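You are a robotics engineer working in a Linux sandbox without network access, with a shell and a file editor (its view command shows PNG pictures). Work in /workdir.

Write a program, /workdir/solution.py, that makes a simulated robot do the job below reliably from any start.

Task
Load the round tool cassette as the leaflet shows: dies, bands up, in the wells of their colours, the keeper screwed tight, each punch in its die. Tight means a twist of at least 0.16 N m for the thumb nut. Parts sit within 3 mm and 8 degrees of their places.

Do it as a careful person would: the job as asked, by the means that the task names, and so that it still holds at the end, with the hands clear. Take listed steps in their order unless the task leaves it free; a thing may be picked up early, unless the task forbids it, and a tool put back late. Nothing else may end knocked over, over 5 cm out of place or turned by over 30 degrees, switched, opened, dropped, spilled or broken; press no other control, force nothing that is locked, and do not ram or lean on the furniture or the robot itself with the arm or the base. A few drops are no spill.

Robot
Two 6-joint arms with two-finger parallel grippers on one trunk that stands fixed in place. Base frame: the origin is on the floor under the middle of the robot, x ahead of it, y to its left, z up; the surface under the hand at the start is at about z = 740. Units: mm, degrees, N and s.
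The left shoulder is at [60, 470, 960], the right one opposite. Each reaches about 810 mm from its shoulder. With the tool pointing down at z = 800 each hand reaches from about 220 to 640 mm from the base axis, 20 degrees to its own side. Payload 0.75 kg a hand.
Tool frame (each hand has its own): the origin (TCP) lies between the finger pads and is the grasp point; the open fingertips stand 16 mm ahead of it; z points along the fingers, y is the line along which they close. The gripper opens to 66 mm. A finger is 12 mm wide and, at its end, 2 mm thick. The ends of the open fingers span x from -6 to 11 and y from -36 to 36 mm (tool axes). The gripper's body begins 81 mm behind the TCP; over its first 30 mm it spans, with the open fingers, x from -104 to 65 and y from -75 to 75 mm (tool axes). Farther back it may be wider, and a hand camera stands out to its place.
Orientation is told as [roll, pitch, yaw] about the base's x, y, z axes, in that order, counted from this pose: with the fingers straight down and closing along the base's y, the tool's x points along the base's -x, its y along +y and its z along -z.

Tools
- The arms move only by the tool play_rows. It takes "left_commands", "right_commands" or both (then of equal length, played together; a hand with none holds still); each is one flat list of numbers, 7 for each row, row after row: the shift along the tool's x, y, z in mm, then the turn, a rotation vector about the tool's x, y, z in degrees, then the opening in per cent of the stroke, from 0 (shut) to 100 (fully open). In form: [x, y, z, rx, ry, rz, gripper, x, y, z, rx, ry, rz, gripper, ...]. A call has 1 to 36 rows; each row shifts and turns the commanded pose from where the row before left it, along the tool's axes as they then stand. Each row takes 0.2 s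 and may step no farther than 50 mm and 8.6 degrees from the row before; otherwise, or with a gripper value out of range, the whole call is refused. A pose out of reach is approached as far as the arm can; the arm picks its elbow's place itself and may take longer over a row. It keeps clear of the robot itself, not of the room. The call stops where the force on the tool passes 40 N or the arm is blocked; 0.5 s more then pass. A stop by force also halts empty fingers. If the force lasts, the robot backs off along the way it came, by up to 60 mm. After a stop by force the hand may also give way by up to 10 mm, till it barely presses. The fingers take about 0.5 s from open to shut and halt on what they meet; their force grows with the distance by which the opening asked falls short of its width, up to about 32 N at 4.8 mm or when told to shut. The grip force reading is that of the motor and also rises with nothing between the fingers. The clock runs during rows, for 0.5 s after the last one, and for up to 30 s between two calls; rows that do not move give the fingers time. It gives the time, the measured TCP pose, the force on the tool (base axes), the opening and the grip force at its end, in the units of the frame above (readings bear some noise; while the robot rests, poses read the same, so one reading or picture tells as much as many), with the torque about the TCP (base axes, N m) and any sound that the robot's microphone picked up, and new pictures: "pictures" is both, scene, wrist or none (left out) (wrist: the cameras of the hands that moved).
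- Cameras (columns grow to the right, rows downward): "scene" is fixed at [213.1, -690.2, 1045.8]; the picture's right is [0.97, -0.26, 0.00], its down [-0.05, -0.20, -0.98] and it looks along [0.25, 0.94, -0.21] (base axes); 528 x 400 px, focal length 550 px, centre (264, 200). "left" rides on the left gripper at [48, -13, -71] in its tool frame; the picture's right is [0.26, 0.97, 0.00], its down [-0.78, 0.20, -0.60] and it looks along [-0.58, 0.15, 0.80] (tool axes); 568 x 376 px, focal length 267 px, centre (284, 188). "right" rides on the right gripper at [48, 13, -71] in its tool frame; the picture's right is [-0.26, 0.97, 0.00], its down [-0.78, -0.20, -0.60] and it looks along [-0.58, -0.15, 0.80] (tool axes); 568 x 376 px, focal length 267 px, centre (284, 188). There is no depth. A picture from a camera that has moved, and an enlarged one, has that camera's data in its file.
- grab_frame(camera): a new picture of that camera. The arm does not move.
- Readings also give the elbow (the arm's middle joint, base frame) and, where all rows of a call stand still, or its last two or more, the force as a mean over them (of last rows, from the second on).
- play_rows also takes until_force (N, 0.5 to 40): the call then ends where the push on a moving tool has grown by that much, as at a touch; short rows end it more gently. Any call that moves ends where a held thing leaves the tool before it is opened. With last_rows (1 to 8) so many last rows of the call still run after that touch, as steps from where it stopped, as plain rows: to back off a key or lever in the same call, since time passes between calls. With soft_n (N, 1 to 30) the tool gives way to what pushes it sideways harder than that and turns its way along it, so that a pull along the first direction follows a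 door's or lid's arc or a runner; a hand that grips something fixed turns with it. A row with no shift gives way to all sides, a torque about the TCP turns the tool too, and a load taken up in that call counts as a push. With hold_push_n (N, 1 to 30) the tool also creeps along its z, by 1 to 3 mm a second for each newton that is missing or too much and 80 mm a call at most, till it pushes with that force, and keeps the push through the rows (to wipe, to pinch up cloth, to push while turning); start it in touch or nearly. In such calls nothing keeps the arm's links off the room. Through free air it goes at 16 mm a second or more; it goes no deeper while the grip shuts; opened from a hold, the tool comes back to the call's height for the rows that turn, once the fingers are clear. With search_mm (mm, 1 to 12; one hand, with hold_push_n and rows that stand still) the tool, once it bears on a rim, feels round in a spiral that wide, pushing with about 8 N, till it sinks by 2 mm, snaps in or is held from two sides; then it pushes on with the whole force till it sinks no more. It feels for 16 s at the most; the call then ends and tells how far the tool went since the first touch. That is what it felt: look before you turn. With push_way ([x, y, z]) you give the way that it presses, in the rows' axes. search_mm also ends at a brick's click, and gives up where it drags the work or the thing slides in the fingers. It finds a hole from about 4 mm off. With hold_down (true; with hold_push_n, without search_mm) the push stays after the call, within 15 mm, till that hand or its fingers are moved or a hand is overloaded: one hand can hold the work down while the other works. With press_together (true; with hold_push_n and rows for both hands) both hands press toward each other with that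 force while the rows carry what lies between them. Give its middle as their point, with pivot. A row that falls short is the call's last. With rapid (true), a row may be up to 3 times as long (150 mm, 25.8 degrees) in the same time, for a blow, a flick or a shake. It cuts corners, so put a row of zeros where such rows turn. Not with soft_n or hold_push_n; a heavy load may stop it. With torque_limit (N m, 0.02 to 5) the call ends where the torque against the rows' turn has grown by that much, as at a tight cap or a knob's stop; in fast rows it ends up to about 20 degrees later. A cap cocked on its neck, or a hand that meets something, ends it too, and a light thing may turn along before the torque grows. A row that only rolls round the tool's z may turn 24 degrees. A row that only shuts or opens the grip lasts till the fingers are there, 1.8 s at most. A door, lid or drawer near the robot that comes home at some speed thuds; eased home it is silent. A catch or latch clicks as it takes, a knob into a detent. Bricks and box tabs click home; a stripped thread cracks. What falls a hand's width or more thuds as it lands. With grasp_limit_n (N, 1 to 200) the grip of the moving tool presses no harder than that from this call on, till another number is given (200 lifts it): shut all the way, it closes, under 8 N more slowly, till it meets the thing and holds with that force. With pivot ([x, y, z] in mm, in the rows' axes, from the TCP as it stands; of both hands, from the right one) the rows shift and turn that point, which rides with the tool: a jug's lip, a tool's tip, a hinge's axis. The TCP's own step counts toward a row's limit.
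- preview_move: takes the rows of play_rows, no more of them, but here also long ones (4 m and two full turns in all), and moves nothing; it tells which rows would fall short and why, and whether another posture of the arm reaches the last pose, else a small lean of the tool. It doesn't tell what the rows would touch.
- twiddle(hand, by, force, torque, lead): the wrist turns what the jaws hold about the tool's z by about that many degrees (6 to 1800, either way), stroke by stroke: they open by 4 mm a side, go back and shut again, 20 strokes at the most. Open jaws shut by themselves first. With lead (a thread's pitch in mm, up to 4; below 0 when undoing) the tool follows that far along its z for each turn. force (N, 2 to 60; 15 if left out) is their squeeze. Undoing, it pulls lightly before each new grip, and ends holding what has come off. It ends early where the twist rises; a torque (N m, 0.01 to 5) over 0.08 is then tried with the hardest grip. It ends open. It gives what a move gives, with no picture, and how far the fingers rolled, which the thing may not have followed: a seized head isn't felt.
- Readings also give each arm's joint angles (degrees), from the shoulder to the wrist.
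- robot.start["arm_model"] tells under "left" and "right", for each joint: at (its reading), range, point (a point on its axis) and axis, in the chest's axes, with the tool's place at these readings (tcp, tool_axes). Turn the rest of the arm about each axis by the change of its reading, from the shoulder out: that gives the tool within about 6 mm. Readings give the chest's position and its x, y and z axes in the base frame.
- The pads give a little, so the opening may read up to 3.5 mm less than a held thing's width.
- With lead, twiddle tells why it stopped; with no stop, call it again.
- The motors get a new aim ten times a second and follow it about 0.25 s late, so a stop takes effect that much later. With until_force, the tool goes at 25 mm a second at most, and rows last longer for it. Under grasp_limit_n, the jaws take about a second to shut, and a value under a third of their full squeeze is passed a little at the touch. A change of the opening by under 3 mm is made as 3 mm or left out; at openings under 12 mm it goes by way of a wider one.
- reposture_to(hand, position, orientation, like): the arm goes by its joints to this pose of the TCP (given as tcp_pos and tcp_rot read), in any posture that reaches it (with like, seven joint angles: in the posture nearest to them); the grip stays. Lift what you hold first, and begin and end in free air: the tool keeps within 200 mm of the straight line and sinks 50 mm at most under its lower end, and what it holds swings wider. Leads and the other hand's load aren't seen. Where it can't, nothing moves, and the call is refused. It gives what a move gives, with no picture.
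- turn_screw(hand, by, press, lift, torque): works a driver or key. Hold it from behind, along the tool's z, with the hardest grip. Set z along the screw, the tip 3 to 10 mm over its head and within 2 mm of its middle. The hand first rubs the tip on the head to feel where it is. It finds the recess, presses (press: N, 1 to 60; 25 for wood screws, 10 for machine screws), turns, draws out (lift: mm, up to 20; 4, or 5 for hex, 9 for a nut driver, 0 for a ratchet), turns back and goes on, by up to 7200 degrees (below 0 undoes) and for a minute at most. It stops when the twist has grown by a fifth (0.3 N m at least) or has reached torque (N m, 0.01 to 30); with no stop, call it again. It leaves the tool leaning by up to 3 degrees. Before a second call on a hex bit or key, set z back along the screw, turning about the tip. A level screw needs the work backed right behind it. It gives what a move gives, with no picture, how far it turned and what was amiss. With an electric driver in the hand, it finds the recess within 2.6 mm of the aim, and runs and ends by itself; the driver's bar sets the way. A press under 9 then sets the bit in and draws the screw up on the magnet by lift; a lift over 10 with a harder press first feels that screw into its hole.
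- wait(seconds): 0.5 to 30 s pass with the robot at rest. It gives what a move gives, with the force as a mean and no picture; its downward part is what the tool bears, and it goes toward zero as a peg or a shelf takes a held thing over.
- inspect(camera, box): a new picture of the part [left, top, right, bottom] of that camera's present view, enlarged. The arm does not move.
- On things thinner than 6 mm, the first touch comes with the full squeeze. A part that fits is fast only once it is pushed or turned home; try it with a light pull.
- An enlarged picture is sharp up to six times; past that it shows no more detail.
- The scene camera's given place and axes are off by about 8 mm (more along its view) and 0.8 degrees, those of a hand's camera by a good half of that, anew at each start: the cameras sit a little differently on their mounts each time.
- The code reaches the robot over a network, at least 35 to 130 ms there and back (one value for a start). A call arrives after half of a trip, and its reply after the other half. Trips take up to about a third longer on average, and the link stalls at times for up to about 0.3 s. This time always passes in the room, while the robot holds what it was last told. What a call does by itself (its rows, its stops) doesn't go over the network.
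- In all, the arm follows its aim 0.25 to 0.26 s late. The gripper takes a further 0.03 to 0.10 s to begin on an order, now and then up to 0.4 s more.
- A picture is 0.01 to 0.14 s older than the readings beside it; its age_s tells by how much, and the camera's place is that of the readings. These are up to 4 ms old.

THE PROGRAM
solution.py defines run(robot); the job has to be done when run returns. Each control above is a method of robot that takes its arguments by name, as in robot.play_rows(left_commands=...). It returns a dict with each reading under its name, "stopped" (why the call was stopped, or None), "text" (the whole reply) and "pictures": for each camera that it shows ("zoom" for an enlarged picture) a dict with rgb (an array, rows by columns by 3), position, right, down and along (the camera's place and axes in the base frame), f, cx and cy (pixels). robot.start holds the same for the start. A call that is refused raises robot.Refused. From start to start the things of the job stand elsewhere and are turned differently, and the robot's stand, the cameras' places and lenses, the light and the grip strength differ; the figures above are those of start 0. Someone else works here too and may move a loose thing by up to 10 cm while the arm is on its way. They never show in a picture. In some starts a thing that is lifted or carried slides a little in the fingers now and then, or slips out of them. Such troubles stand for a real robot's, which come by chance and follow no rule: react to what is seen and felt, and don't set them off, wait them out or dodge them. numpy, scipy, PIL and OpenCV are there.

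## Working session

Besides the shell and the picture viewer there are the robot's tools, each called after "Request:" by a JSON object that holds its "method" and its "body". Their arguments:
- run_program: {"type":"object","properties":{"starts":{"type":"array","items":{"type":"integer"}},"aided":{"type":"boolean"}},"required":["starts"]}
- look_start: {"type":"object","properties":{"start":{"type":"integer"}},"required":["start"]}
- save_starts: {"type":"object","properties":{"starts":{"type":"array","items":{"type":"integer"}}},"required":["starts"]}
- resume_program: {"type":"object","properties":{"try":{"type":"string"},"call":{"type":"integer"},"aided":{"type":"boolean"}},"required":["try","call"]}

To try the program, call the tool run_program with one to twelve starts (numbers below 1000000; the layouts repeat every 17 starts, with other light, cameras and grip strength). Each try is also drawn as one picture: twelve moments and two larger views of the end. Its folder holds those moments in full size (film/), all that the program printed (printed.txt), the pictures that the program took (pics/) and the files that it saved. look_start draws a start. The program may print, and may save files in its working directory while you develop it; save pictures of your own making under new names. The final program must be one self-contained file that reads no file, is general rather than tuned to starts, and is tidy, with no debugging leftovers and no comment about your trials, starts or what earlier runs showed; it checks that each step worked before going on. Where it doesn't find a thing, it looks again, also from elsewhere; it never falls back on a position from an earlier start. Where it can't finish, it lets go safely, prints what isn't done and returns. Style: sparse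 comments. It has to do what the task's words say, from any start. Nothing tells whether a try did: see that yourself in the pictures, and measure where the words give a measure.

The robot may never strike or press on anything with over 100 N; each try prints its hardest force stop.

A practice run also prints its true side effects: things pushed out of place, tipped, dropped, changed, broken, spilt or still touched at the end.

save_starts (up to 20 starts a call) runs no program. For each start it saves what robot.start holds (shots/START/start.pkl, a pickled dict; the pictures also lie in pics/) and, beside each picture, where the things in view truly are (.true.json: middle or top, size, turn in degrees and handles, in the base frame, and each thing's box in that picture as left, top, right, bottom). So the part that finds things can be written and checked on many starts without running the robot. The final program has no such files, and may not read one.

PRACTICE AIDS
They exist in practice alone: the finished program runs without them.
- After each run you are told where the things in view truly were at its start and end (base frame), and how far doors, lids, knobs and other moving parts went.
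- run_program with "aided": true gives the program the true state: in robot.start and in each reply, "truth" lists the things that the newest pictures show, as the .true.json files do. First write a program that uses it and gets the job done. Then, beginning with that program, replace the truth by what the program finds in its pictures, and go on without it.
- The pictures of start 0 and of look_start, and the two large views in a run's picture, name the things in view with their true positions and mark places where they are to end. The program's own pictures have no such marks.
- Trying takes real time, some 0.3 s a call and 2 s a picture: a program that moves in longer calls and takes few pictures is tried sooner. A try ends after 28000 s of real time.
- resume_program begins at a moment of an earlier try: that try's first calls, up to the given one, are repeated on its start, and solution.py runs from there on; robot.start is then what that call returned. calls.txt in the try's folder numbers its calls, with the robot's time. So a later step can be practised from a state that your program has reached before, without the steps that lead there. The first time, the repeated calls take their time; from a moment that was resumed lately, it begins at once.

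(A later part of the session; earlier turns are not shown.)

```bash
cd /workdir && ls -la . src runs && cat build.sh && wc -l src/*.py && cat src/a_geom.py src/b_arm.py
```

```text
.:
total 200
drwxr-xr-x  8 agent agent  4096 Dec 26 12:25 .
drwxr-xr-x 22 root  root   4096 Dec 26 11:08 ..
-rwxr-xr-x  1 agent agent   241 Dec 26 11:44 build.sh
-rw-r--r--  1 agent agent  1839 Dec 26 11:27 dev.py
-rw-r--r--  1 agent agent  1162 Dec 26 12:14 exp.py
-rw-r--r--  1 agent agent  2282 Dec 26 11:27 exp1.py
-rw-r--r--  1 agent agent   441 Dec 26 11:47 fits.py
-rw-r--r--  1 agent agent   689 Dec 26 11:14 mont.py
drwxr-xr-x  2 agent agent  4096 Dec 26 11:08 pics
-rw-r--r--  1 agent agent  1035 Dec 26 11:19 plot.py
-rw-r--r--  1 agent agent   871 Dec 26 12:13 replay.py
drwxr-xr-x 12 agent agent  4096 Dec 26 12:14 runs
drwxr-xr-x 19 agent agent  4096 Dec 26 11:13 shots
-rw-r--r--  1 agent agent 66388 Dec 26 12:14 solution.py
drwxr-xr-x  2 agent agent  4096 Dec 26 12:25 src
drwxr-xr-x  3 agent agent  4096 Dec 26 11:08 start0
-rw-r--r--  1 agent agent  1260 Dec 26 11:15 t1.py
-rw-r--r--  1 agent agent  1319 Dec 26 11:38 t10.py
-rw-r--r--  1 agent agent   373 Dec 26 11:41 t11.py
-rw-r--r--  1 agent agent   417 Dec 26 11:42 t12.py
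-rw-r--r--  1 agent agent  1127 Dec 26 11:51 t13.py
-rw-r--r--  1 agent agent   178 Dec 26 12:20 t14.py
-rw-r--r--  1 agent agent  1311 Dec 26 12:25 t15.py
-rw-r--r--  1 agent agent  1406 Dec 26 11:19 t2.py
-rw-r--r--  1 agent agent  1176 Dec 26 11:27 t3.py
-rw-r--r--  1 agent agent  1534 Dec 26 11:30 t4.py
-rw-r--r--  1 agent agent  4102 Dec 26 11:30 t5.py
-rw-r--r--  1 agent agent  2122 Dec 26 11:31 t6.py
-rw-r--r--  1 agent agent  1782 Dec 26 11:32 t7.py
-rw-r--r--  1 agent agent  3413 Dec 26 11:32 t8.py
-rw-r--r--  1 agent agent   991 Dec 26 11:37 t9.py
drwxr-xr-x  2 agent agent  4096 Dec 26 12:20 tmp

runs:
total 48
drwxr-xr-x 12 agent agent 4096 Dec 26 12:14 .
drwxr-xr-x  8 agent agent 4096 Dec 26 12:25 ..
drwxr-xr-x  4 agent agent 4096 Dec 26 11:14 002_start2
drwxr-xr-x  3 agent agent 4096 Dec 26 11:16 003_start13
drwxr-xr-x  4 agent agent 4096 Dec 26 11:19 004_start0
drwxr-xr-x  4 agent agent 4096 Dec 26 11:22 005_start0
drwxr-xr-x  4 agent agent 4096 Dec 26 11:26 006_start0
drwxr-xr-x  4 agent agent 4096 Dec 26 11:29 007_start0
drwxr-xr-x  4 agent agent 4096 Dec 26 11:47 008_start0
drwxr-xr-x  4 agent agent 4096 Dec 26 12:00 009_start0
drwxr-xr-x  4 agent agent 4096 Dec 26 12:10 010_start0
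drwxr-xr-x  4 agent agent 4096 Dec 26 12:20 011_start0

src:
total 104
drwxr-xr-x 2 agent agent  4096 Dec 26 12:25 .
drwxr-xr-x 8 agent agent  4096 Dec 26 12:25 ..
-rw-r--r-- 1 agent agent  1845 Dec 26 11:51 a_geom.py
-rw-r--r-- 1 agent agent 13689 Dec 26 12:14 b_arm.py
-rw-r--r-- 1 agent agent  4681 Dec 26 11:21 b_arm0.py
-rw-r--r-- 1 agent agent 14626 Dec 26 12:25 c_vision.py
-rw-r--r-- 1 agent agent  4066 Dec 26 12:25 d_parts.py
-rw-r--r-- 1 agent agent  5252 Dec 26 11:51 e_world.py
-rw-r--r-- 1 agent agent  9204 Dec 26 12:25 f_bench.py
-rw-r--r-- 1 agent agent  6085 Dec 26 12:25 g_find.py
-rw-r--r-- 1 agent agent  7995 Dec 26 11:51 g_plan.py
-rw-r--r-- 1 agent agent  8154 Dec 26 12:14 h_job.py
-rw-r--r-- 1 agent agent  3166 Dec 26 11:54 rec.py
#!/bin/sh
cd /workdir; cat src/a_geom.py src/b_arm.py src/c_vision.py src/d_parts.py src/e_world.py src/f_bench.py $(ls src/[g-q]_*.py 2>/dev/null) src/rec.py ${1:-exp.py} > solution.py; python3 -m py_compile solution.py; rm -rf __pycache__
   89 src/a_geom.py
  280 src/b_arm.py
  107 src/b_arm0.py
  297 src/c_vision.py
  132 src/d_parts.py
  108 src/e_world.py
  166 src/f_bench.py
  109 src/g_find.py
  138 src/g_plan.py
  183 src/h_job.py
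   54 src/rec.py
 1663 total
"""Loads the round tool cassette: dies, keeper, thumb nut, punches."""
import math

import cv2
import numpy as np
from scipy.spatial import ConvexHull
from scipy.spatial.transform import Rotation

EX, EY, EZ = np.eye(3)
DOWN = np.diag([-1.0, 1.0, -1.0])


# ---------------------------------------------------------------- geometry

def unit(v):
    v = np.asarray(v, float)
    return v / np.maximum(np.linalg.norm(v, axis=-1, keepdims=True), 1e-12)


def norm(v):
    return float(np.linalg.norm(v))


def rot(v):
    return cv2.Rodrigues(np.radians(np.asarray(v, float)))[0]


def rotvec(R):
    return Rotation.from_matrix(R).as_rotvec(degrees=True)


def heading(deg):
    return np.array([math.cos(math.radians(deg)), math.sin(math.radians(deg)), 0.0])


def bearing(v):
    return math.degrees(math.atan2(v[1], v[0]))


def wrap(deg, period=360.0):
    return (deg + period / 2) % period - period / 2


def swing(a, b):
    """The least rotation that turns direction a into b."""
    c = np.cross(a, b)
    return rot(unit(c) * math.degrees(math.atan2(norm(c), np.dot(a, b))))


def pose(R=None, p=(0, 0, 0)):
    T = np.eye(4)
    if R is not None:
        T[:3, :3] = R
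    T[:3, 3] = p
    return T


def inv(T):
    return pose(T[:3, :3].T, -T[:3, :3].T @ T[:3, 3])


def apply(T, X):
    return np.asarray(X, float) @ T[:3, :3].T + T[:3, 3]


def twist(v):
    return pose(rot(v[3:]), v[:3])


def untwist(T):
    return np.r_[T[:3, 3], rotvec(T[:3, :3])]


def shifted(T, d):
    T = np.array(T)
    T[..., :3, 3] += d
    return T


def blend(A, B, s):
    turn = rot(s * rotvec(B[:3, :3] @ A[:3, :3].T))
    return pose(turn @ A[:3, :3], A[:3, 3] + s * (B[:3, 3] - A[:3, 3]))


def hand_axes(yaw, lean):
    """Fingers down, leaning by `lean` so that they point along `yaw`."""
    return rot(EZ * yaw) @ rot(-EY * lean) @ DOWN


# ---------------------------------------------------------------- the arms

def turns(axis, deg):
    """Rotations about the y (1) or z (2) axis, for an array of angles."""
    a = np.radians(deg)
    R = np.zeros(np.shape(a) + (3, 3))
    i, j = (axis + 1) % 3, (axis + 2) % 3
    R[..., axis, axis] = 1
    R[..., i, i] = R[..., j, j] = np.cos(a)
    R[..., j, i], R[..., i, j] = np.sin(a), -np.sin(a)
    return R


class Chain:
    """Waist, shoulder, elbow, forearm roll, wrist pitch and wrist roll of one arm."""

    def __init__(self, model, chest):
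        point, tcp = apply(chest, model['point']), apply(chest, model['tcp'])
        self.shoulder, upper = point[1], point[3] - point[1]
        self.upper, self.fore, self.hand = norm(upper), norm(point[5] - point[3]), norm(tcp - point[5])
        bend = math.degrees(math.acos(upper[2] / self.upper)) - model['at'][1]
        limits = np.delete(model['range'], 2, axis=0) + np.array([0, bend, -bend, 0, 0, 0])[:, None]
        self.low = np.maximum(limits[:, 0] + 6, [-110, -60, 20, -100, 15, -180])
        self.high = np.minimum(limits[:, 1] - [6, 2, 6, 6, 6, 6], [110, 90, 140, 100, 120, 180])

    def forward(self, q):
        q = np.moveaxis(np.asarray(q, float), -1, 0)
        waist = turns(2, q[0])
        fore = waist @ turns(1, q[1] + q[2])
        T = np.zeros(q.shape[1:] + (4, 4))
        T[..., :3, :3] = fore @ turns(2, q[3]) @ turns(1, q[4]) @ turns(2, q[5])
        T[..., :3, 3] = (self.shoulder + self.upper * (waist @ turns(1, q[1]))[..., 2]
                         + self.fore * fore[..., 2] + self.hand * T[..., :3, 2])
        T[..., 3, 3] = 1
        return T

    def inverse(self, T):
        """Joint angles; a pose out of reach gives a straight elbow."""
        w = np.moveaxis(T[..., :3, 3] - self.hand * T[..., :3, 2] - self.shoulder, -1, 0)
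        cos = ((w ** 2).sum(0) - self.upper ** 2 - self.fore ** 2) / (2 * self.upper * self.fore)
        elbow = np.arccos(np.clip(cos, -1, 1))
        shoulder = np.arctan2(np.hypot(w[0], w[1]), w[2]) - np.arctan2(
            self.fore * np.sin(elbow), self.upper + self.fore * np.cos(elbow))
        waist = np.arctan2(w[1], w[0])
        fore = turns(2, np.degrees(waist)) @ turns(1, np.degrees(shoulder + elbow))
        M = np.swapaxes(fore, -1, -2) @ T[..., :3, :3]
        return np.degrees(np.stack([waist, shoulder, elbow, np.arctan2(M[..., 1, 2], M[..., 0, 2]),
                                    np.arccos(np.clip(M[..., 2, 2], -1, 1)),
                                    np.arctan2(M[..., 2, 1], -M[..., 2, 0])], -1))

    def room(self, q):
        """Degrees left to the nearest joint limit."""
        return np.minimum(q - self.low, self.high - q).min(-1)

    def jacobian(self, q, point=(0, 0, 0)):
        T = self.forward(q + np.vstack([np.zeros(6), 0.01 * np.eye(6)]))
        p = T[:, :3, :3] @ np.asarray(point, float) + T[:, :3, 3]
        return np.c_[p[1:] - p[0], rotvec(T[1:, :3, :3] @ T[0, :3, :3].T)].T / 0.01


class Belief:
    """One Kalman filter for the errors of both arms and the places of the parts."""

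    def __init__(self):
        self.x, self.P, self.slots = np.zeros(0), np.zeros((0, 0)), {}

    def reset(self, name, value, sigma):
        if name not in self.slots:
            self.slots[name] = np.arange(len(value)) + len(self.x)
            self.x, self.P = np.pad(self.x, (0, len(value))), np.pad(self.P, (0, len(value)))
        i = self.slots[name]
        self.x[i], self.P[i], self.P[:, i] = value, 0, 0
        self.loosen(name, sigma)

    def loosen(self, name, sigma):
        i = self.slots[name]
        self.P[i, i] += np.square(sigma)

    def __getitem__(self, name):
        return self.x[self.slots[name]]

    def linearise(self, names, model, x):
        """The pose that `model` predicts from the state x, and its slopes as twists."""
        split = lambda y: [y[self.slots[name]] for name in names]
        T, J = model(*split(x)), np.zeros((6, len(x)))
        for i in np.concatenate([self.slots[name] for name in names]):
            y = x.copy()
            y[i] += 0.01
            J[:, i] = untwist(inv(T) @ model(*split(y))) / 0.01
        return T, J

    def predict(self, names, model):
        T, J = self.linearise(names, model, self.x)
        return T, J @ self.P @ J.T

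    def update(self, names, model, seen, noise):
        x = self.x
        for _ in range(3):
            T, J = self.linearise(names, model, x)
            gain = self.P @ J.T @ np.linalg.inv(J @ self.P @ J.T + noise)
            x = self.x + gain @ (J @ (x - self.x) - untwist(inv(seen) @ T))
        self.x, self.P = x, self.P - gain @ J @ self.P
        self.P = (self.P + self.P.T) / 2


def between(A, B):
    """Poses from A (left out) to B, no farther apart than a row may step."""
    step = untwist(inv(A) @ B)
    n = math.ceil(max(norm(step[:3]) / 49.5, norm(step[3:]) / 8.5, 1e-6))
    return [blend(A, B, (i + 1) / n) for i in range(n)]


class Blocked(Exception):
    """A step could not be done as planned."""


class Arm:
    """Moves one hand to true poses, making up for the joints' offsets, friction and sag."""

    STROKE = 66.0
    FRICTION = np.array([0.14, 1.1, 0.38, 0.15, 0.2, 0.12])
    # joint offsets, camera mount, shift of the whole arm, bending of the joints under their load
    ERRORS = np.r_[[2, 1.5, 1.5, 3, 3, 3], [4, 4, 5, 0.4, 0.4, 0.5], [2, 2, 4], [0, 0.04, 0.06, 0.1, 0.1, 0]]

    def __init__(self, robot, side, belief):
        self.robot, self.side, self.belief = robot, side, belief
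        self.sign = 1 if side == 'left' else -1
        start = robot.start
        self.chain = Chain(start['arm_model'][side], pose(np.array(start['chest axes']).T, start['chest position']))
        belief.reset(side, 0 * self.ERRORS, self.ERRORS)
        self.note(start)
        camera = View(start['pictures'][side]).T
        self.mount = pose(self.read[:3, :3].T @ camera[:3, :3], (48.0, -12.6 * self.sign, -71.1))
        self.camera_shift = (self.read @ self.mount - camera)[:3, 3]
        self.gains = white_balance(View(start['pictures'][side]))
        self.opening, self.load, self.grasp = self.STROKE, None, None
        self.play = np.c_[np.zeros(6), self.FRICTION]
        self.play_cov = np.array([np.diag([0.0, (0.03 + 0.12 * f) ** 2]) for f in self.FRICTION])
        self.lose_aim()

    def note(self, reply):
        get = lambda name: reply[self.side + '_' + name]
        self.read = pose(Rotation.from_euler('xyz', get('tcp_rot'), degrees=True).as_matrix() @ DOWN, get('tcp_pos'))
        self.q, self.gap, self.reply = self.chain.inverse(self.read), get('finger_gap'), reply

    def lose_aim(self):
        """After the robot has steered by itself, the commanded pose is only known roughly."""
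        self.aim = self.read.copy()
        self.play[:, 0] = 0
        self.play_cov[:, 0, 0] = 1.0
        self.play_cov[:, 0, 1] = self.play_cov[:, 1, 0] = 0

    def offsets(self, q, errors):
        lever = (self.chain.forward(q + 0.01 * np.eye(6))[:, 2, 3] - self.chain.forward(q)[2, 3]) / 0.01
        return errors[:6] + errors[15:] * lever

    def tool(self, q=None, errors=None):
        q = self.q if q is None else q
        errors = self.belief[self.side] if errors is None else errors
        return shifted(self.chain.forward(q + self.offsets(q, errors)), errors[12:15])

    def eye(self, errors=None):
        errors = self.belief[self.side] if errors is None else errors
        return self.mount @ twist(errors[6:12])

    def joints(self, T):
        """The readings at which the tool truly stands at T (one pose or many)."""
        errors = self.belief[self.side]
        T = np.array(T)
        T[..., :3, 3] -= errors[12:15]
        q = self.chain.inverse(T)
        return q - (self.offsets(q - errors[:6], errors) if q.ndim == 1 else errors[:6])

    def reaches(self, T):
        q = self.joints(T)
        return (self.chain.room(q) >= 0) & (q[..., 2] + self.belief[self.side][2] > 12)

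    def send(self, aims, **options):
        for first in range(0, len(aims), 36):
            rows = []
            for T in aims[first:first + 36]:
                rows += [*untwist(inv(self.aim) @ T), 100 * self.opening / self.STROKE]
                self.aim = T
            self.note(self.robot.play_rows(**{self.side + '_commands': [float(v) for v in rows]}, **options))
            if self.reply['stopped']:
                self.lose_aim()
                raise Blocked(f"the {self.side} hand was stopped: {self.reply['stopped']}")

    def follow(self, path, rest=1, learn=True, **options):
        """Play a path of joint readings, each joint's command leading it by its friction."""
        start, lead = self.q, self.chain.inverse(self.aim) - self.q
        aims, way, mark = [self.aim], np.zeros(6), start
        for q in path:
            moving = np.abs(q - mark) > 0.04
            way, mark = np.where(moving, np.sign(q - mark), way), np.where(moving, q, mark)
            lead = np.where(way != 0, self.play[:, 0] + way * self.play[:, 1], lead)
            aims += between(aims[-1], self.chain.forward(q + lead))
        self.send(aims[1:] + aims[-1:] * rest, **options)
        travel = np.abs(self.q - start)
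        self.belief.loosen(self.side, np.r_[0.004 * np.sqrt(travel + travel[:3].sum()), np.zeros(15)])
        self.play_cov[:, 0, 0] += 0.03 ** 2 + (0.008 * norm(travel[:5]) + 0.002 * travel[5]) ** 2
        for j in np.flatnonzero(way) if learn else ():
            if travel[j] > 0.08 or way[j] * (path[-1][j] - self.q[j]) > 0.06:
                h, P = np.array([1.0, way[j]]), self.play_cov[j]
                gain = P @ h / (h @ P @ h + 0.08 ** 2)
                self.play[j] += gain * np.clip(path[-1][j] + lead[j] - self.q[j] - h @ self.play[j], -3, 3)
                P -= np.outer(gain, h @ P)
        self.play[:, 1] = np.clip(self.play[:, 1], 0.5 * self.FRICTION, 2 * self.FRICTION)

    def straight(self, start, goal, step=25.0):
        """A path along a straight line that slows down towards its end."""
        d = untwist(inv(start) @ goal)
        n = math.ceil(1.5 * max(norm(d[:3]) / step, norm(d[3:]) / 7, 0.1))
        return [self.joints(blend(start, goal, math.sin(math.pi / 2 * (k + 1) / n))) for k in range(n)]

    def sweep(self, corners):
        """A path through these joint readings that starts and ends gently."""
        fine = np.vstack([np.linspace(a, b, 20, endpoint=False) for a, b in zip(corners, corners[1:])] + [corners[-1]])
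        T = self.chain.forward(fine)
        shift = np.linalg.norm(np.diff(T[:, :3, 3], axis=0), axis=1)
        turn = np.linalg.norm(rotvec(T[1:, :3, :3] @ np.swapaxes(T[:-1, :3, :3], 1, 2)), axis=1)
        rows = np.r_[0, np.cumsum(np.maximum(np.maximum(shift / 40, turn / 7.8), 1e-6))]
        speed = np.r_[0.4, np.ones(max(math.ceil(rows[-1] - 1.2), 0)), 0.6, 0.2]
        at = np.cumsum(speed) / speed.sum() * rows[-1]
        return list(np.array([np.interp(at, rows, joint) for joint in fine.T]).T)

    def line(self, goal, step=25.0, **options):
        self.follow(self.straight(self.tool(), goal, step), **options)

    def settle(self, goal, point, within, tries=5):
        """Nudge the joints till `point` of the tool stands over its place; its height matters little."""
        weight = np.array([3, 3, 0.4, 1.5, 1.5, 1.0])
        for left in range(tries, -1, -1):
            now = self.tool()
            miss = np.r_[apply(goal, point) - apply(now, point), rotvec(goal[:3, :3] @ now[:3, :3].T)]
            if not left or (norm(miss[:2]) < within and abs(miss[2]) < 2.5 and norm(miss[3:]) < 1.2):
                return norm(miss[:2])
            A = np.vstack([weight[:, None] * self.chain.jacobian(self.q, point), np.diag([1, 4, 2, 1, 1, 1])])
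            self.follow([self.q + np.linalg.lstsq(A, np.r_[weight * miss, np.zeros(6)], rcond=None)[0]])

    def relax(self):
        """Stop pressing on whatever the hand touches."""
        self.send(between(self.aim, self.chain.forward(self.q + self.play[:, 0])))

    def roll(self, to, step=23.9, **options):
        """Turn the wrist alone. False if the torque stopped it."""
        by = to - self.chain.inverse(self.aim)[5]
        n = math.ceil(abs(by) / step + 1e-6)
        try:
            self.send([self.aim @ pose(rot(EZ * by * min(k, n) / n)) for k in range(1, n + 2)], **options)
        except Blocked:
            if 'torque' not in self.reply['stopped']:
                raise
        return not self.reply['stopped']

    def fingers(self, opening, **options):
        self.opening = min(opening, self.STROKE)
        self.send([self.aim] * 2, **options)

    def look(self, at=None, radius=0.0):
        """A picture from the hand; with `at`, an enlarged one of that ball."""
        if at is None:
            picture = self.robot.grab_frame(camera=self.side)['pictures'][self.side]
        else:
            wide = View(self.robot.start['pictures'][self.side])
            wide.T = self.tool() @ self.eye()
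            ring = at + radius * np.array([wide.T[:3, :2] @ heading(a)[:2] for a in range(0, 360, 45)])
            uv = wide.project(ring)
            low, high = np.clip(uv.min(0), 0, wide.size - 40), np.clip(uv.max(0), 40, wide.size)
            box = [float(v) for v in (*low, *np.maximum(high, low + 20))]
            picture = self.robot.inspect(camera=self.side, box=box)['pictures']['zoom']
        return self.own(View(picture, self.gains))

    def own(self, view):
        """Give a picture from this hand its true camera pose."""
        self.q = view.q = self.chain.inverse(shifted(view.T, self.camera_shift) @ inv(self.mount))
        view.arm, view.T = self, self.tool() @ self.eye()
        return view
```

```bash
cd /workdir && cat src/c_vision.py src/d_parts.py
```

```text
# ---------------------------------------------------------------- pictures

TINTS = {'red': (1.0, -0.7, -0.3), 'yellow': (0.5, 0.5, -1.0), 'blue': (-0.8, -0.2, 1.0),
         'brass': (1.0, 0.0, -1.0), 'dark': (-0.33, -0.33, -0.33)}
MARGIN = 150


class View:
    """A picture, with `T`, the best guess of where its camera stood."""

    def __init__(self, picture, gains=(1, 1, 1)):
        self.rgb = np.asarray(picture['rgb'], np.float32) * np.float32(gains)
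        self.f, self.c = picture['f'], np.array([picture['cx'], picture['cy']])
        axes = np.array([picture['right'], picture['down'], picture['along']], float).T
        self.T = pose(Rotation.from_matrix(axes).as_matrix(), picture['position'])
        self.size = np.array(self.rgb.shape[1::-1])
        self.smooth = cv2.GaussianBlur(self.rgb, (0, 0), 0.8)
        self.blockers, self.maps = [], {}

    def pixel(self, Y):
        return self.f * Y[..., :2] / np.maximum(Y[..., 2:], 1e-3) + self.c

    def project(self, X):
        return self.pixel(apply(inv(self.T), X))

    def ray(self, uv):
        uv = np.asarray(uv, float)
        return np.concatenate([(uv - self.c) / self.f, np.ones(uv.shape[:-1] + (1,))], -1) @ self.T[:3, :3].T

    def on_level(self, uv, z):
        d = self.ray(uv)
        return self.T[:3, 3] + d * ((z - self.T[2, 3]) / np.minimum(d[..., 2:], -1e-3))

    def inside(self, uv, margin=2):
        return np.all((uv > margin) & (uv < self.size - margin), axis=-1)

    def colours(self, uv):
        grid = (uv.reshape(-1, uv.shape[-2], 2) - 0.5).astype(np.float32)
        found = cv2.remap(self.smooth, grid, None, cv2.INTER_LINEAR, borderMode=cv2.BORDER_REPLICATE)
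        return found.reshape(uv.shape[:-1] + (3,))

    def edge_map(self, scale, angle, tint):
        """Where the picture, shrunk by `scale`, has edges that face one of 16 ways; with a margin all round."""
        if scale not in self.maps:
            small = cv2.resize(self.rgb, None, fx=scale, fy=scale, interpolation=cv2.INTER_AREA)
            small = cv2.GaussianBlur(small, (0, 0), 0.9)
            level = small.mean(2, keepdims=True) + 40
            self.maps[scale] = [cv2.Sobel(small, cv2.CV_32F, i, 1 - i, scale=0.125) / level for i in (1, 0)]
        key = (scale, angle if any(tint) else angle % 8, tint)
        if key not in self.maps:
            (gx, gy), c, s = self.maps[scale], math.cos(angle * np.pi / 8), math.sin(angle * np.pi / 8)
            across, lengthwise = c * gx + s * gy, c * gy - s * gx
            if any(tint):
                g = across @ np.float32(tint) - 0.8 * np.abs(lengthwise @ np.float32(tint))
            else:
                g = (np.abs(across) - 0.8 * np.abs(lengthwise)) @ np.full(3, 1 / 3, np.float32)
            g = np.maximum(g, 0) ** 2
            self.maps[key] = np.pad(cv2.dilate(g / (g + 0.03 ** 2), np.ones((2, 2))), MARGIN)
        return self.maps[key]

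    def patches(self, colour):
        """Pixels in the middle of patches of this colour."""
        r, g, b = np.moveaxis(self.smooth, -1, 0)
        a, c, least = {'red': (r, g, 0.22), 'yellow': (np.minimum(r, 1.15 * g), b, 0.3), 'blue': (b, r, 0.2),
                       'brass': (np.minimum(r, 1.7 * g), b, 0.18)}[colour]
        mask = cv2.morphologyEx(np.uint8((a - c) / (a + c + 25) > least), cv2.MORPH_CLOSE, np.ones((3, 3)))
        _, _, stats, middles = cv2.connectedComponentsWithStats(mask)
        return middles[1:][stats[1:, cv2.CC_STAT_AREA] >= 4] + 0.5

    def open_to(self, Y):
        """Which points (camera frame) lie in the picture with nothing known before them."""
        seen = (Y[:, 2] > 5) & self.inside(self.pixel(Y))
        for T, solid in self.blockers:
            back = inv(T)
            seen &= ~solid.hides(back[:3, 3], apply(back, Y))
        return seen


def white_balance(view):
    """Gains that give the mat in the middle of the table its plain bluish grey."""
    x, y = np.meshgrid(np.arange(300, 560, 6.0), np.arange(-60, 240, 6.0))
    uv = view.project(np.c_[x.ravel(), y.ravel(), np.full(x.size, TABLE)])
    u, v = uv[view.inside(uv)].astype(int).T
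    pixels = view.smooth[v, u]
    pixels = pixels[pixels.mean(1) > 50]
    if len(pixels) < 30:
        return np.ones(3)
    return np.array([0.93, 0.99, 1.08]) / np.median(pixels / pixels.mean(1, keepdims=True), axis=0)


class Hull:
    """A convex solid."""

    def __init__(self, corners):
        self.planes = np.unique(ConvexHull(corners).equations.round(3), axis=0)

    def hides(self, eye, X):
        start = self.planes[:, :3] @ eye + self.planes[:, 3]
        rate = (X - eye) @ self.planes[:, :3].T
        t = -start / np.where(np.abs(rate) < 1e-9, 1e-9, rate)
        enter = np.where(rate < 0, t, 0).max(1)
        leave = np.where(rate >= 0, t, 1).min(1)
        return np.maximum(enter, 0) < np.minimum(leave, 1)


class Shape:
    """A part: upright cylinders that hide things, and the edges that show in pictures.

    An edge is (points, tangents, tint); its tint, if any, lies to the left of its tangent."""

    def __init__(self):
        self.solids, self.edges, self.flanks = [], [], []

    def solid(self, r, low, high, at=(0, 0), bores=()):
        self.solids.append((at[0], at[1], r, low, high, bores))

    def circle(self, r, z, tint=None, way=1, at=(0, 0), weight=1.0):
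        a = np.linspace(0, 2 * np.pi, int(np.clip(3.5 * r, 24, 90)), endpoint=False)
        X = np.c_[at[0] + r * np.cos(a), at[1] + r * np.sin(a), 0 * a + z]
        self.edges.append((X, way * np.c_[-np.sin(a), np.cos(a), 0 * a], tint, weight))

    def line(self, a, b, tint=None, weight=1.0):
        a, b = np.asarray(a, float), np.asarray(b, float)
        s = np.linspace(0.12, 0.88, int(np.clip(norm(b - a) / 1.5, 4, 20)))[:, None]
        self.edges.append((a + s * (b - a), np.tile(unit(b - a), (len(s), 1)), tint, weight))

    def hexagon(self, flats, z, turn=0.0, weight=1.0):
        corner = lambda k: heading(turn + 60 * k) * flats / math.sqrt(3) + z * EZ
        for k in range(6):
            self.line(corner(k), corner(k + 1), weight=weight)

    def flank(self, r, low, high, tint=None, weight=1.0):
        self.flanks.append((np.zeros(3), r, low, high, tint, weight))

    def add(self, other, T):
        """Take in another shape that stands upright at T."""
        x, y, z = T[:3, 3]
        self.edges += [(apply(T, X), along @ T[:3, :3].T, *rest) for X, along, *rest in other.edges]
        self.flanks += [(apply(T, at), *rest) for at, *rest in other.flanks]
        self.solids += [(x + a, y + b, r, low + z, high + z, bores) for a, b, r, low, high, bores in other.solids]

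    def hides(self, eye, X, grow=0.0):
        d = X - eye
        a = np.maximum((d[:, :2] ** 2).sum(1), 1e-9)
        dz = np.where(np.abs(d[:, 2]) < 1e-9, 1e-9, d[:, 2])
        hidden = np.zeros(len(X), bool)
        for x, y, r, low, high, bores in self.solids:
            o = eye[:2] - (x, y)
            b = d[:, :2] @ o
            root = np.sqrt(np.maximum(b * b - a * (o @ o - (r + grow) ** 2), 0))
            t1, t2 = (low - grow - eye[2]) / dz, (high + grow - eye[2]) / dz
            enter = np.maximum(np.maximum((-b - root) / a, np.minimum(t1, t2)), 0)
            leave = np.minimum(np.minimum((-b + root) / a, np.maximum(t1, t2)), 1)
            through = enter < leave
            for at, width in bores:
                through &= np.maximum(*(np.linalg.norm(o + t[:, None] * d[:, :2] - at, axis=1) for t in (enter, leave))) > width
            hidden |= through
        return hidden

    def outline(self, eye):
        """The edges seen from `eye`: points, tangents, tints, weights, edge numbers."""
        edges = list(self.edges)
        for foot, r, low, high, tint, weight in self.flanks:
            far = norm((eye - foot)[:2])
            if far > r + 1:
                z = np.linspace(low + 0.5, high - 0.5, int(np.clip((high - low) / 1.5, 3, 20)))
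                for side in (1, -1):
                    at = foot + r * heading(bearing(eye - foot) + side * math.degrees(math.acos(r / far)))
                    edges.append((at + z[:, None] * EZ, np.tile(side * EZ, (len(z), 1)), tint, weight))
        each = [len(e[0]) for e in edges]
        X, along = np.vstack([e[0] for e in edges]), np.vstack([e[1] for e in edges])
        tint = np.repeat([TINTS.get(e[2], (0, 0, 0)) for e in edges], each, axis=0)
        weight, number = np.repeat([e[3] for e in edges], each), np.repeat(np.arange(len(edges)), each)
        seen = ~self.hides(eye, X, -0.12)
        return X[seen], along[seen], tint[seen], weight[seen], number[seen]


class Edges:
    """The edges found in a view near those of a shape at pose C (camera frame)."""

    def __init__(self, view, shape, C, reach):
        X, along, tint, weight, number = shape.outline(inv(C)[:3, 3])
        Y = apply(C, X)
        seen = view.open_to(Y)
        self.share = min(1.0, seen.sum() / min(0.35 * len(seen) + 1, 70))
        self.view, self.X, self.weight, self.number = view, X[seen], weight[seen], number[seen]
        if not seen.any():
            return
        Y, tint = Y[seen], tint[seen]
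        self.tinted = np.abs(tint).sum(1) > 0
        self.uv = view.pixel(Y)
        tangent = unit(view.pixel(Y + 0.05 * along[seen] @ C[:3, :3].T) - self.uv)
        self.normal = np.c_[tangent[:, 1], -tangent[:, 0]]
        n = int(math.ceil(reach)) + 2
        steps = np.arange(-n, n + 1.0)
        line = self.uv[:, None] + steps[None, :, None] * self.normal[:, None]
        strip = sum(view.colours(line + k * tangent[:, None]) for k in (-1.5, 0, 1.5)) / 3
        slope = (strip[:, 2:] - strip[:, :-2]) / 2
        level = strip[:, 1:-1].mean(2) + 40
        plain = np.linalg.norm(slope, axis=2) / math.sqrt(3)
        power = np.where(self.tinted[:, None], (slope * tint[:, None]).sum(2), plain)
        left, mid, right = power[:, :-2], power[:, 1:-1], power[:, 2:]
        peak = (mid >= left) & (mid > right) & (mid > 0) & view.inside(line[:, 2:-2])
        self.offset = steps[2:-2] + np.where(peak, 0.5 * (left - right) / np.minimum(left - 2 * mid + right, -1e-6), 0)
        strength = (mid / level[:, 1:-1]) ** 2
        self.strength = np.where(peak, strength / (strength + 0.035 ** 2), 0)

    def match(self, C, spread):
        """For each point: how far its edge lies off, how sure that is, and its place."""
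        Y = apply(C, self.X)
        moved = ((self.view.pixel(Y) - self.uv) * self.normal).sum(1)
        off = self.offset - moved[:, None]
        w = self.strength ** 2 * np.exp(-0.5 * (off / spread) ** 2)
        total = w.sum(1)
        return (w * off).sum(1) / (total + 1e-9), total / (total + 0.15), Y

    def found(self, C, spread):
        if not len(self.X):
            return 0.0
        return float(np.average(self.match(C, spread)[1], weights=self.weight))

    def jacobian(self, C, Y):
        n, f = self.normal, self.view.f
        g = f / Y[:, 2:] * np.c_[n, -(n * Y[:, :2]).sum(1) / Y[:, 2]] @ C[:3, :3]
        return np.c_[g, np.radians(np.cross(self.X, g))]


def slide(view, shape, C, reach):
    """Search the picture within `reach` mm for the shape: its best pose there, and how well it matches."""
    X, along, tint, weight, _ = shape.outline(inv(C)[:3, 3])
    Y = apply(C, X)
    depth = max(Y[:, 2].mean(), 20.0)
    scale = min(1.0, 2 ** (round(2 * math.log2(1.1 * depth / view.f)) / 2))
    uv = view.pixel(Y)
    tangent = view.pixel(Y + 0.05 * along @ C[:3, :3].T) - uv
    angle = np.round(np.arctan2(-tangent[:, 0], tangent[:, 1]) * 8 / np.pi).astype(int) % 16
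    n = min(math.ceil(reach * view.f * scale / depth), MARGIN // 2)
    corner = np.floor(uv * scale).astype(int) + MARGIN - n
    usable = (Y[:, 2] > 5) & view.inside(uv, (2 - n) / scale)
    score = np.zeros((2 * n + 1, 2 * n + 1), np.float32)
    for (u, v), a, t, w in zip(*(column[usable].tolist() for column in (corner, angle, tint, weight))):
        score += w * view.edge_map(scale, a, tuple(t))[v:v + 2 * n + 1, u:u + 2 * n + 1]
    score = cv2.GaussianBlur(score / weight.sum(), (0, 0), 0.7)
    v, u = np.unravel_index(score.argmax(), score.shape) if score.any() else (n, n)
    middle = Y.mean(0)
    moved = np.r_[(view.pixel(middle) + (np.array([u, v]) - n) / scale - view.c) / view.f, 1]
    return shifted(C, unit(moved) * norm(middle) - middle), float(score.max())


def refine(view, shape, C, prior, cov, blur=1.5):
    """Fit the shape's edges, starting at C, which may be `blur` mm off.

    Gives the pose, the information that the edges hold about it, and the share of them found."""
    stiff = np.linalg.inv(cov + 1e-6 * np.eye(6))
    mm = view.f / max(C[2, 3], 20.0)
    fine = max(0.7, 0.13 * mm)
    for spread in np.geomspace(max(blur * mm, 1.5), fine, 5):
        edges = Edges(view, shape, C, 2.5 * spread)
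        if len(edges.X) < 12:
            return C, np.zeros((6, 6)), 0.0
        for _ in range(3):
            off, sure, Y = edges.match(C, spread)
            J = edges.jacobian(C, Y)
            w = sure * edges.weight * min(1.0, 120 / len(off)) / spread ** 2
            info = (J.T * w) @ J
            C = C @ twist(np.linalg.solve(info + stiff, J.T @ (w * off) - stiff @ untwist(inv(prior) @ C)))
    return C, info, edges.found(C, fine) * edges.share


def noise_of(info, C):
    """The covariance of a fit; its distance is no better than the sizes it is judged by."""
    far = np.r_[0.004 * inv(C)[:3, 3], 0, 0, 0]
    floor = np.diag(np.square([0.15, 0.15, 0.2, 0.15, 0.15, 0.25]))
    return np.linalg.inv(info + np.diag([1e-4] * 3 + [1e-5] * 3)) + floor + np.outer(far, far)


def surprise(prior, cov, C, info):
    miss = untwist(inv(C) @ prior)
    return math.sqrt(miss @ np.linalg.solve(cov + noise_of(info, C), miss))


def locate(view, shape, prior, cov, reach, freedom):
    """The best of several fits: from the prior, from the best match within reach, and at other distances."""
    first = slide(view, shape, prior, reach)[0]
    ray = unit(first[:3, 3]) * min(math.sqrt(np.trace(freedom[:3, :3])), 5.0)
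    starts = [(prior, 0.8), (first, 1.5), (first, 0.6)] + [(shifted(first, k * ray), 0.8) for k in (-1, 1) if norm(ray) > 2]
    fits = [refine(view, shape, C, C, freedom, blur) for C, blur in starts]
    return max(fits, key=lambda fit: fit[2] - 0.003 * min(surprise(prior, cov, *fit[:2]), 7) ** 2)


def spin(view, shape, C, period):
    """Turn the shape about its axis to where its edges match best."""
    spread = max(1.0, 0.4 * view.f / C[2, 3])
    turned = [C @ pose(rot(EZ * a)) for a in np.arange(0, period, 4.0)]
    return max(turned, key=lambda T: Edges(view, shape, T, 2.5 * spread).found(T, spread))


# ---------------------------------------------------------------- the parts

WELLS = {'red': 90.0, 'yellow': 210.0, 'blue': 330.0}
WELL_RING, BASE_TOP, POST_TOP, STUD_TOP = 33.0, 18.0, 46.0, 58.0
TIP_LENGTH = 16.0
TIP_WIDTH = {'red': 14.0, 'yellow': 13.0, 'blue': 7.0}


def base_shape():
    s = Shape()
    s.solid(59.9, 0, BASE_TOP - 0.8)
    s.solid(7.5, BASE_TOP, POST_TOP - 0.8)
    s.solid(3.7, POST_TOP, STUD_TOP - 0.8)
    for colour, angle in WELLS.items():
        at = WELL_RING * heading(angle)
        s.circle(22.4, BASE_TOP, colour, 1, at)
        s.circle(18.43, BASE_TOP, colour, -1, at)
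    s.circle(59.2, BASE_TOP, weight=0.5)
    s.circle(3.0, STUD_TOP, weight=0.5)
    return s


def die_shape(colour):
    s = Shape()
    s.solid(17.0, 1.0, 25.0)
    s.circle(17.05, 15.0, colour, 1)
    s.circle(17.05, 23.1, colour, -1)
    s.circle(16.0, 26.0)
    s.circle(17.0, 25.0, weight=0.5)
    s.circle(17.0, 1.0, weight=0.5)
    s.circle(16.0, 0.0)
    if colour == 'yellow':
        s.hexagon(15.4, 26.0)
    else:
        s.circle(TIP_WIDTH[colour] / 2 + 1.22, 26.0)
    s.flank(17.05, 15.0, 23.0, colour)
    s.flank(17.0, 1.0, 15.0, weight=0.5)
    return s


def punch_shape(colour):
    s = Shape()
    r = TIP_WIDTH[colour] / 2
    s.solid(9.0, TIP_LENGTH + 0.4, 61.0)
    s.solid(r, 0.3, TIP_LENGTH + 0.4)
    s.circle(9.05, 46.0, colour, 1)
    s.circle(9.05, 58.1, colour, -1)
    s.circle(8.0, 62.0)
    s.circle(9.0, 61.0, weight=0.5)
    s.circle(9.0, TIP_LENGTH + 0.4)
    s.flank(9.05, 46.0, 58.0, colour)
    s.flank(9.0, TIP_LENGTH, 46.0)
    if colour != 'yellow':
        s.circle(r, 0.3)
        s.flank(r, 0.5, TIP_LENGTH)
    return s


def hexagon_tip_shape():
    s = Shape()
    s.solids = punch_shape('yellow').solids
    s.hexagon(TIP_WIDTH['yellow'], 0.0)
    for angle in range(0, 360, 60):
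        corner = heading(angle) * TIP_WIDTH['yellow'] / math.sqrt(3)
        s.line(corner, corner + TIP_LENGTH * EZ)
    return s


def keeper_shape(holes=True):
    s = Shape()
    s.solid(49.0, 0.5, 4.3, bores=[(WELL_RING * heading(angle)[:2], 10.0) for angle in WELLS.values()])
    s.solid(13.0, 4.3, 16.3)
    s.circle(48.4, 5.0, weight=0.5)
    s.circle(49.0, 4.3)
    s.circle(49.0, 0.5, weight=0.5)
    s.circle(12.3, 17.0)
    s.circle(13.0, 5.0, weight=0.5)
    s.flank(13.0, 5.0, 16.0)
    if holes:
        s.hexagon(15.8, 17.0)
        for angle in WELLS.values():
            s.circle(11.1, 5.0, at=WELL_RING * heading(angle))
    return s


def nut_shape():
    s = Shape()
    s.solid(14.4, 6.5, 15.0)
    s.solid(8.0, 0.3, 6.5)
    s.circle(14.45, 15.0, weight=0.5)
    s.circle(14.45, 6.5, 'brass')
    s.circle(13.42, 16.0)
    s.circle(5.0, 16.0)
    s.circle(4.0, 15.0)
    s.circle(8.0, 0.3)
    s.flank(14.5, 6.5, 15.0, 'brass')
    return s


def stand_shape():
    s = Shape()
    for x in range(-48, 49, 24):
        s.solid(25.0, 0.0, 23.0, (x, 0))
    top = [(73, -28, 24), (73, 28, 24), (-73, 28, 24), (-73, -28, 24)]
    for a, b in zip(top, top[1:] + top[:1]):
        s.line(a, b)
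    return s


def finger_corners(gap, grow=0.0):
    """Corners of both fingers in the tool frame, level by level from the tip."""
    levels = [(15.2, -1.3, 8.5, 0.0, 1.8), (-7.0, -8.5, 13.0, 1.8, 11.8), (-24.0, -15.0, 19.0, 3.5, 21.0),
              (-47.0, -27.0, 28.0, 5.5, 29.0), (-62.0, -22.0, 22.0, 6.0, 29.0)]
    return [np.array([[(x, side * (gap / 2 + y), z + grow) for x in (back - grow, front + grow)
                       for y in (inner - grow, outer + grow)] for z, back, front, inner, outer in levels])
            for side in (1, -1)]


def finger_hulls(gap):
    return [Hull(corners.reshape(-1, 3)) for corners in finger_corners(gap, 0.8)]


def fingers_shape(gap):
    s = Shape()
    rim = np.array([(12.8, 11.58, -7.0), (8.45, 1.62, 15.04), (8.45, 0.03, 15.04),
                    (-1.25, -0.13, 14.68), (-14.05, 3.44, -21.0)]) + gap / 2 * EY
    for points in (rim, (rim * (1, -1, 1))[::-1]):
            s.line(a, b, 'dark')
    return s
```

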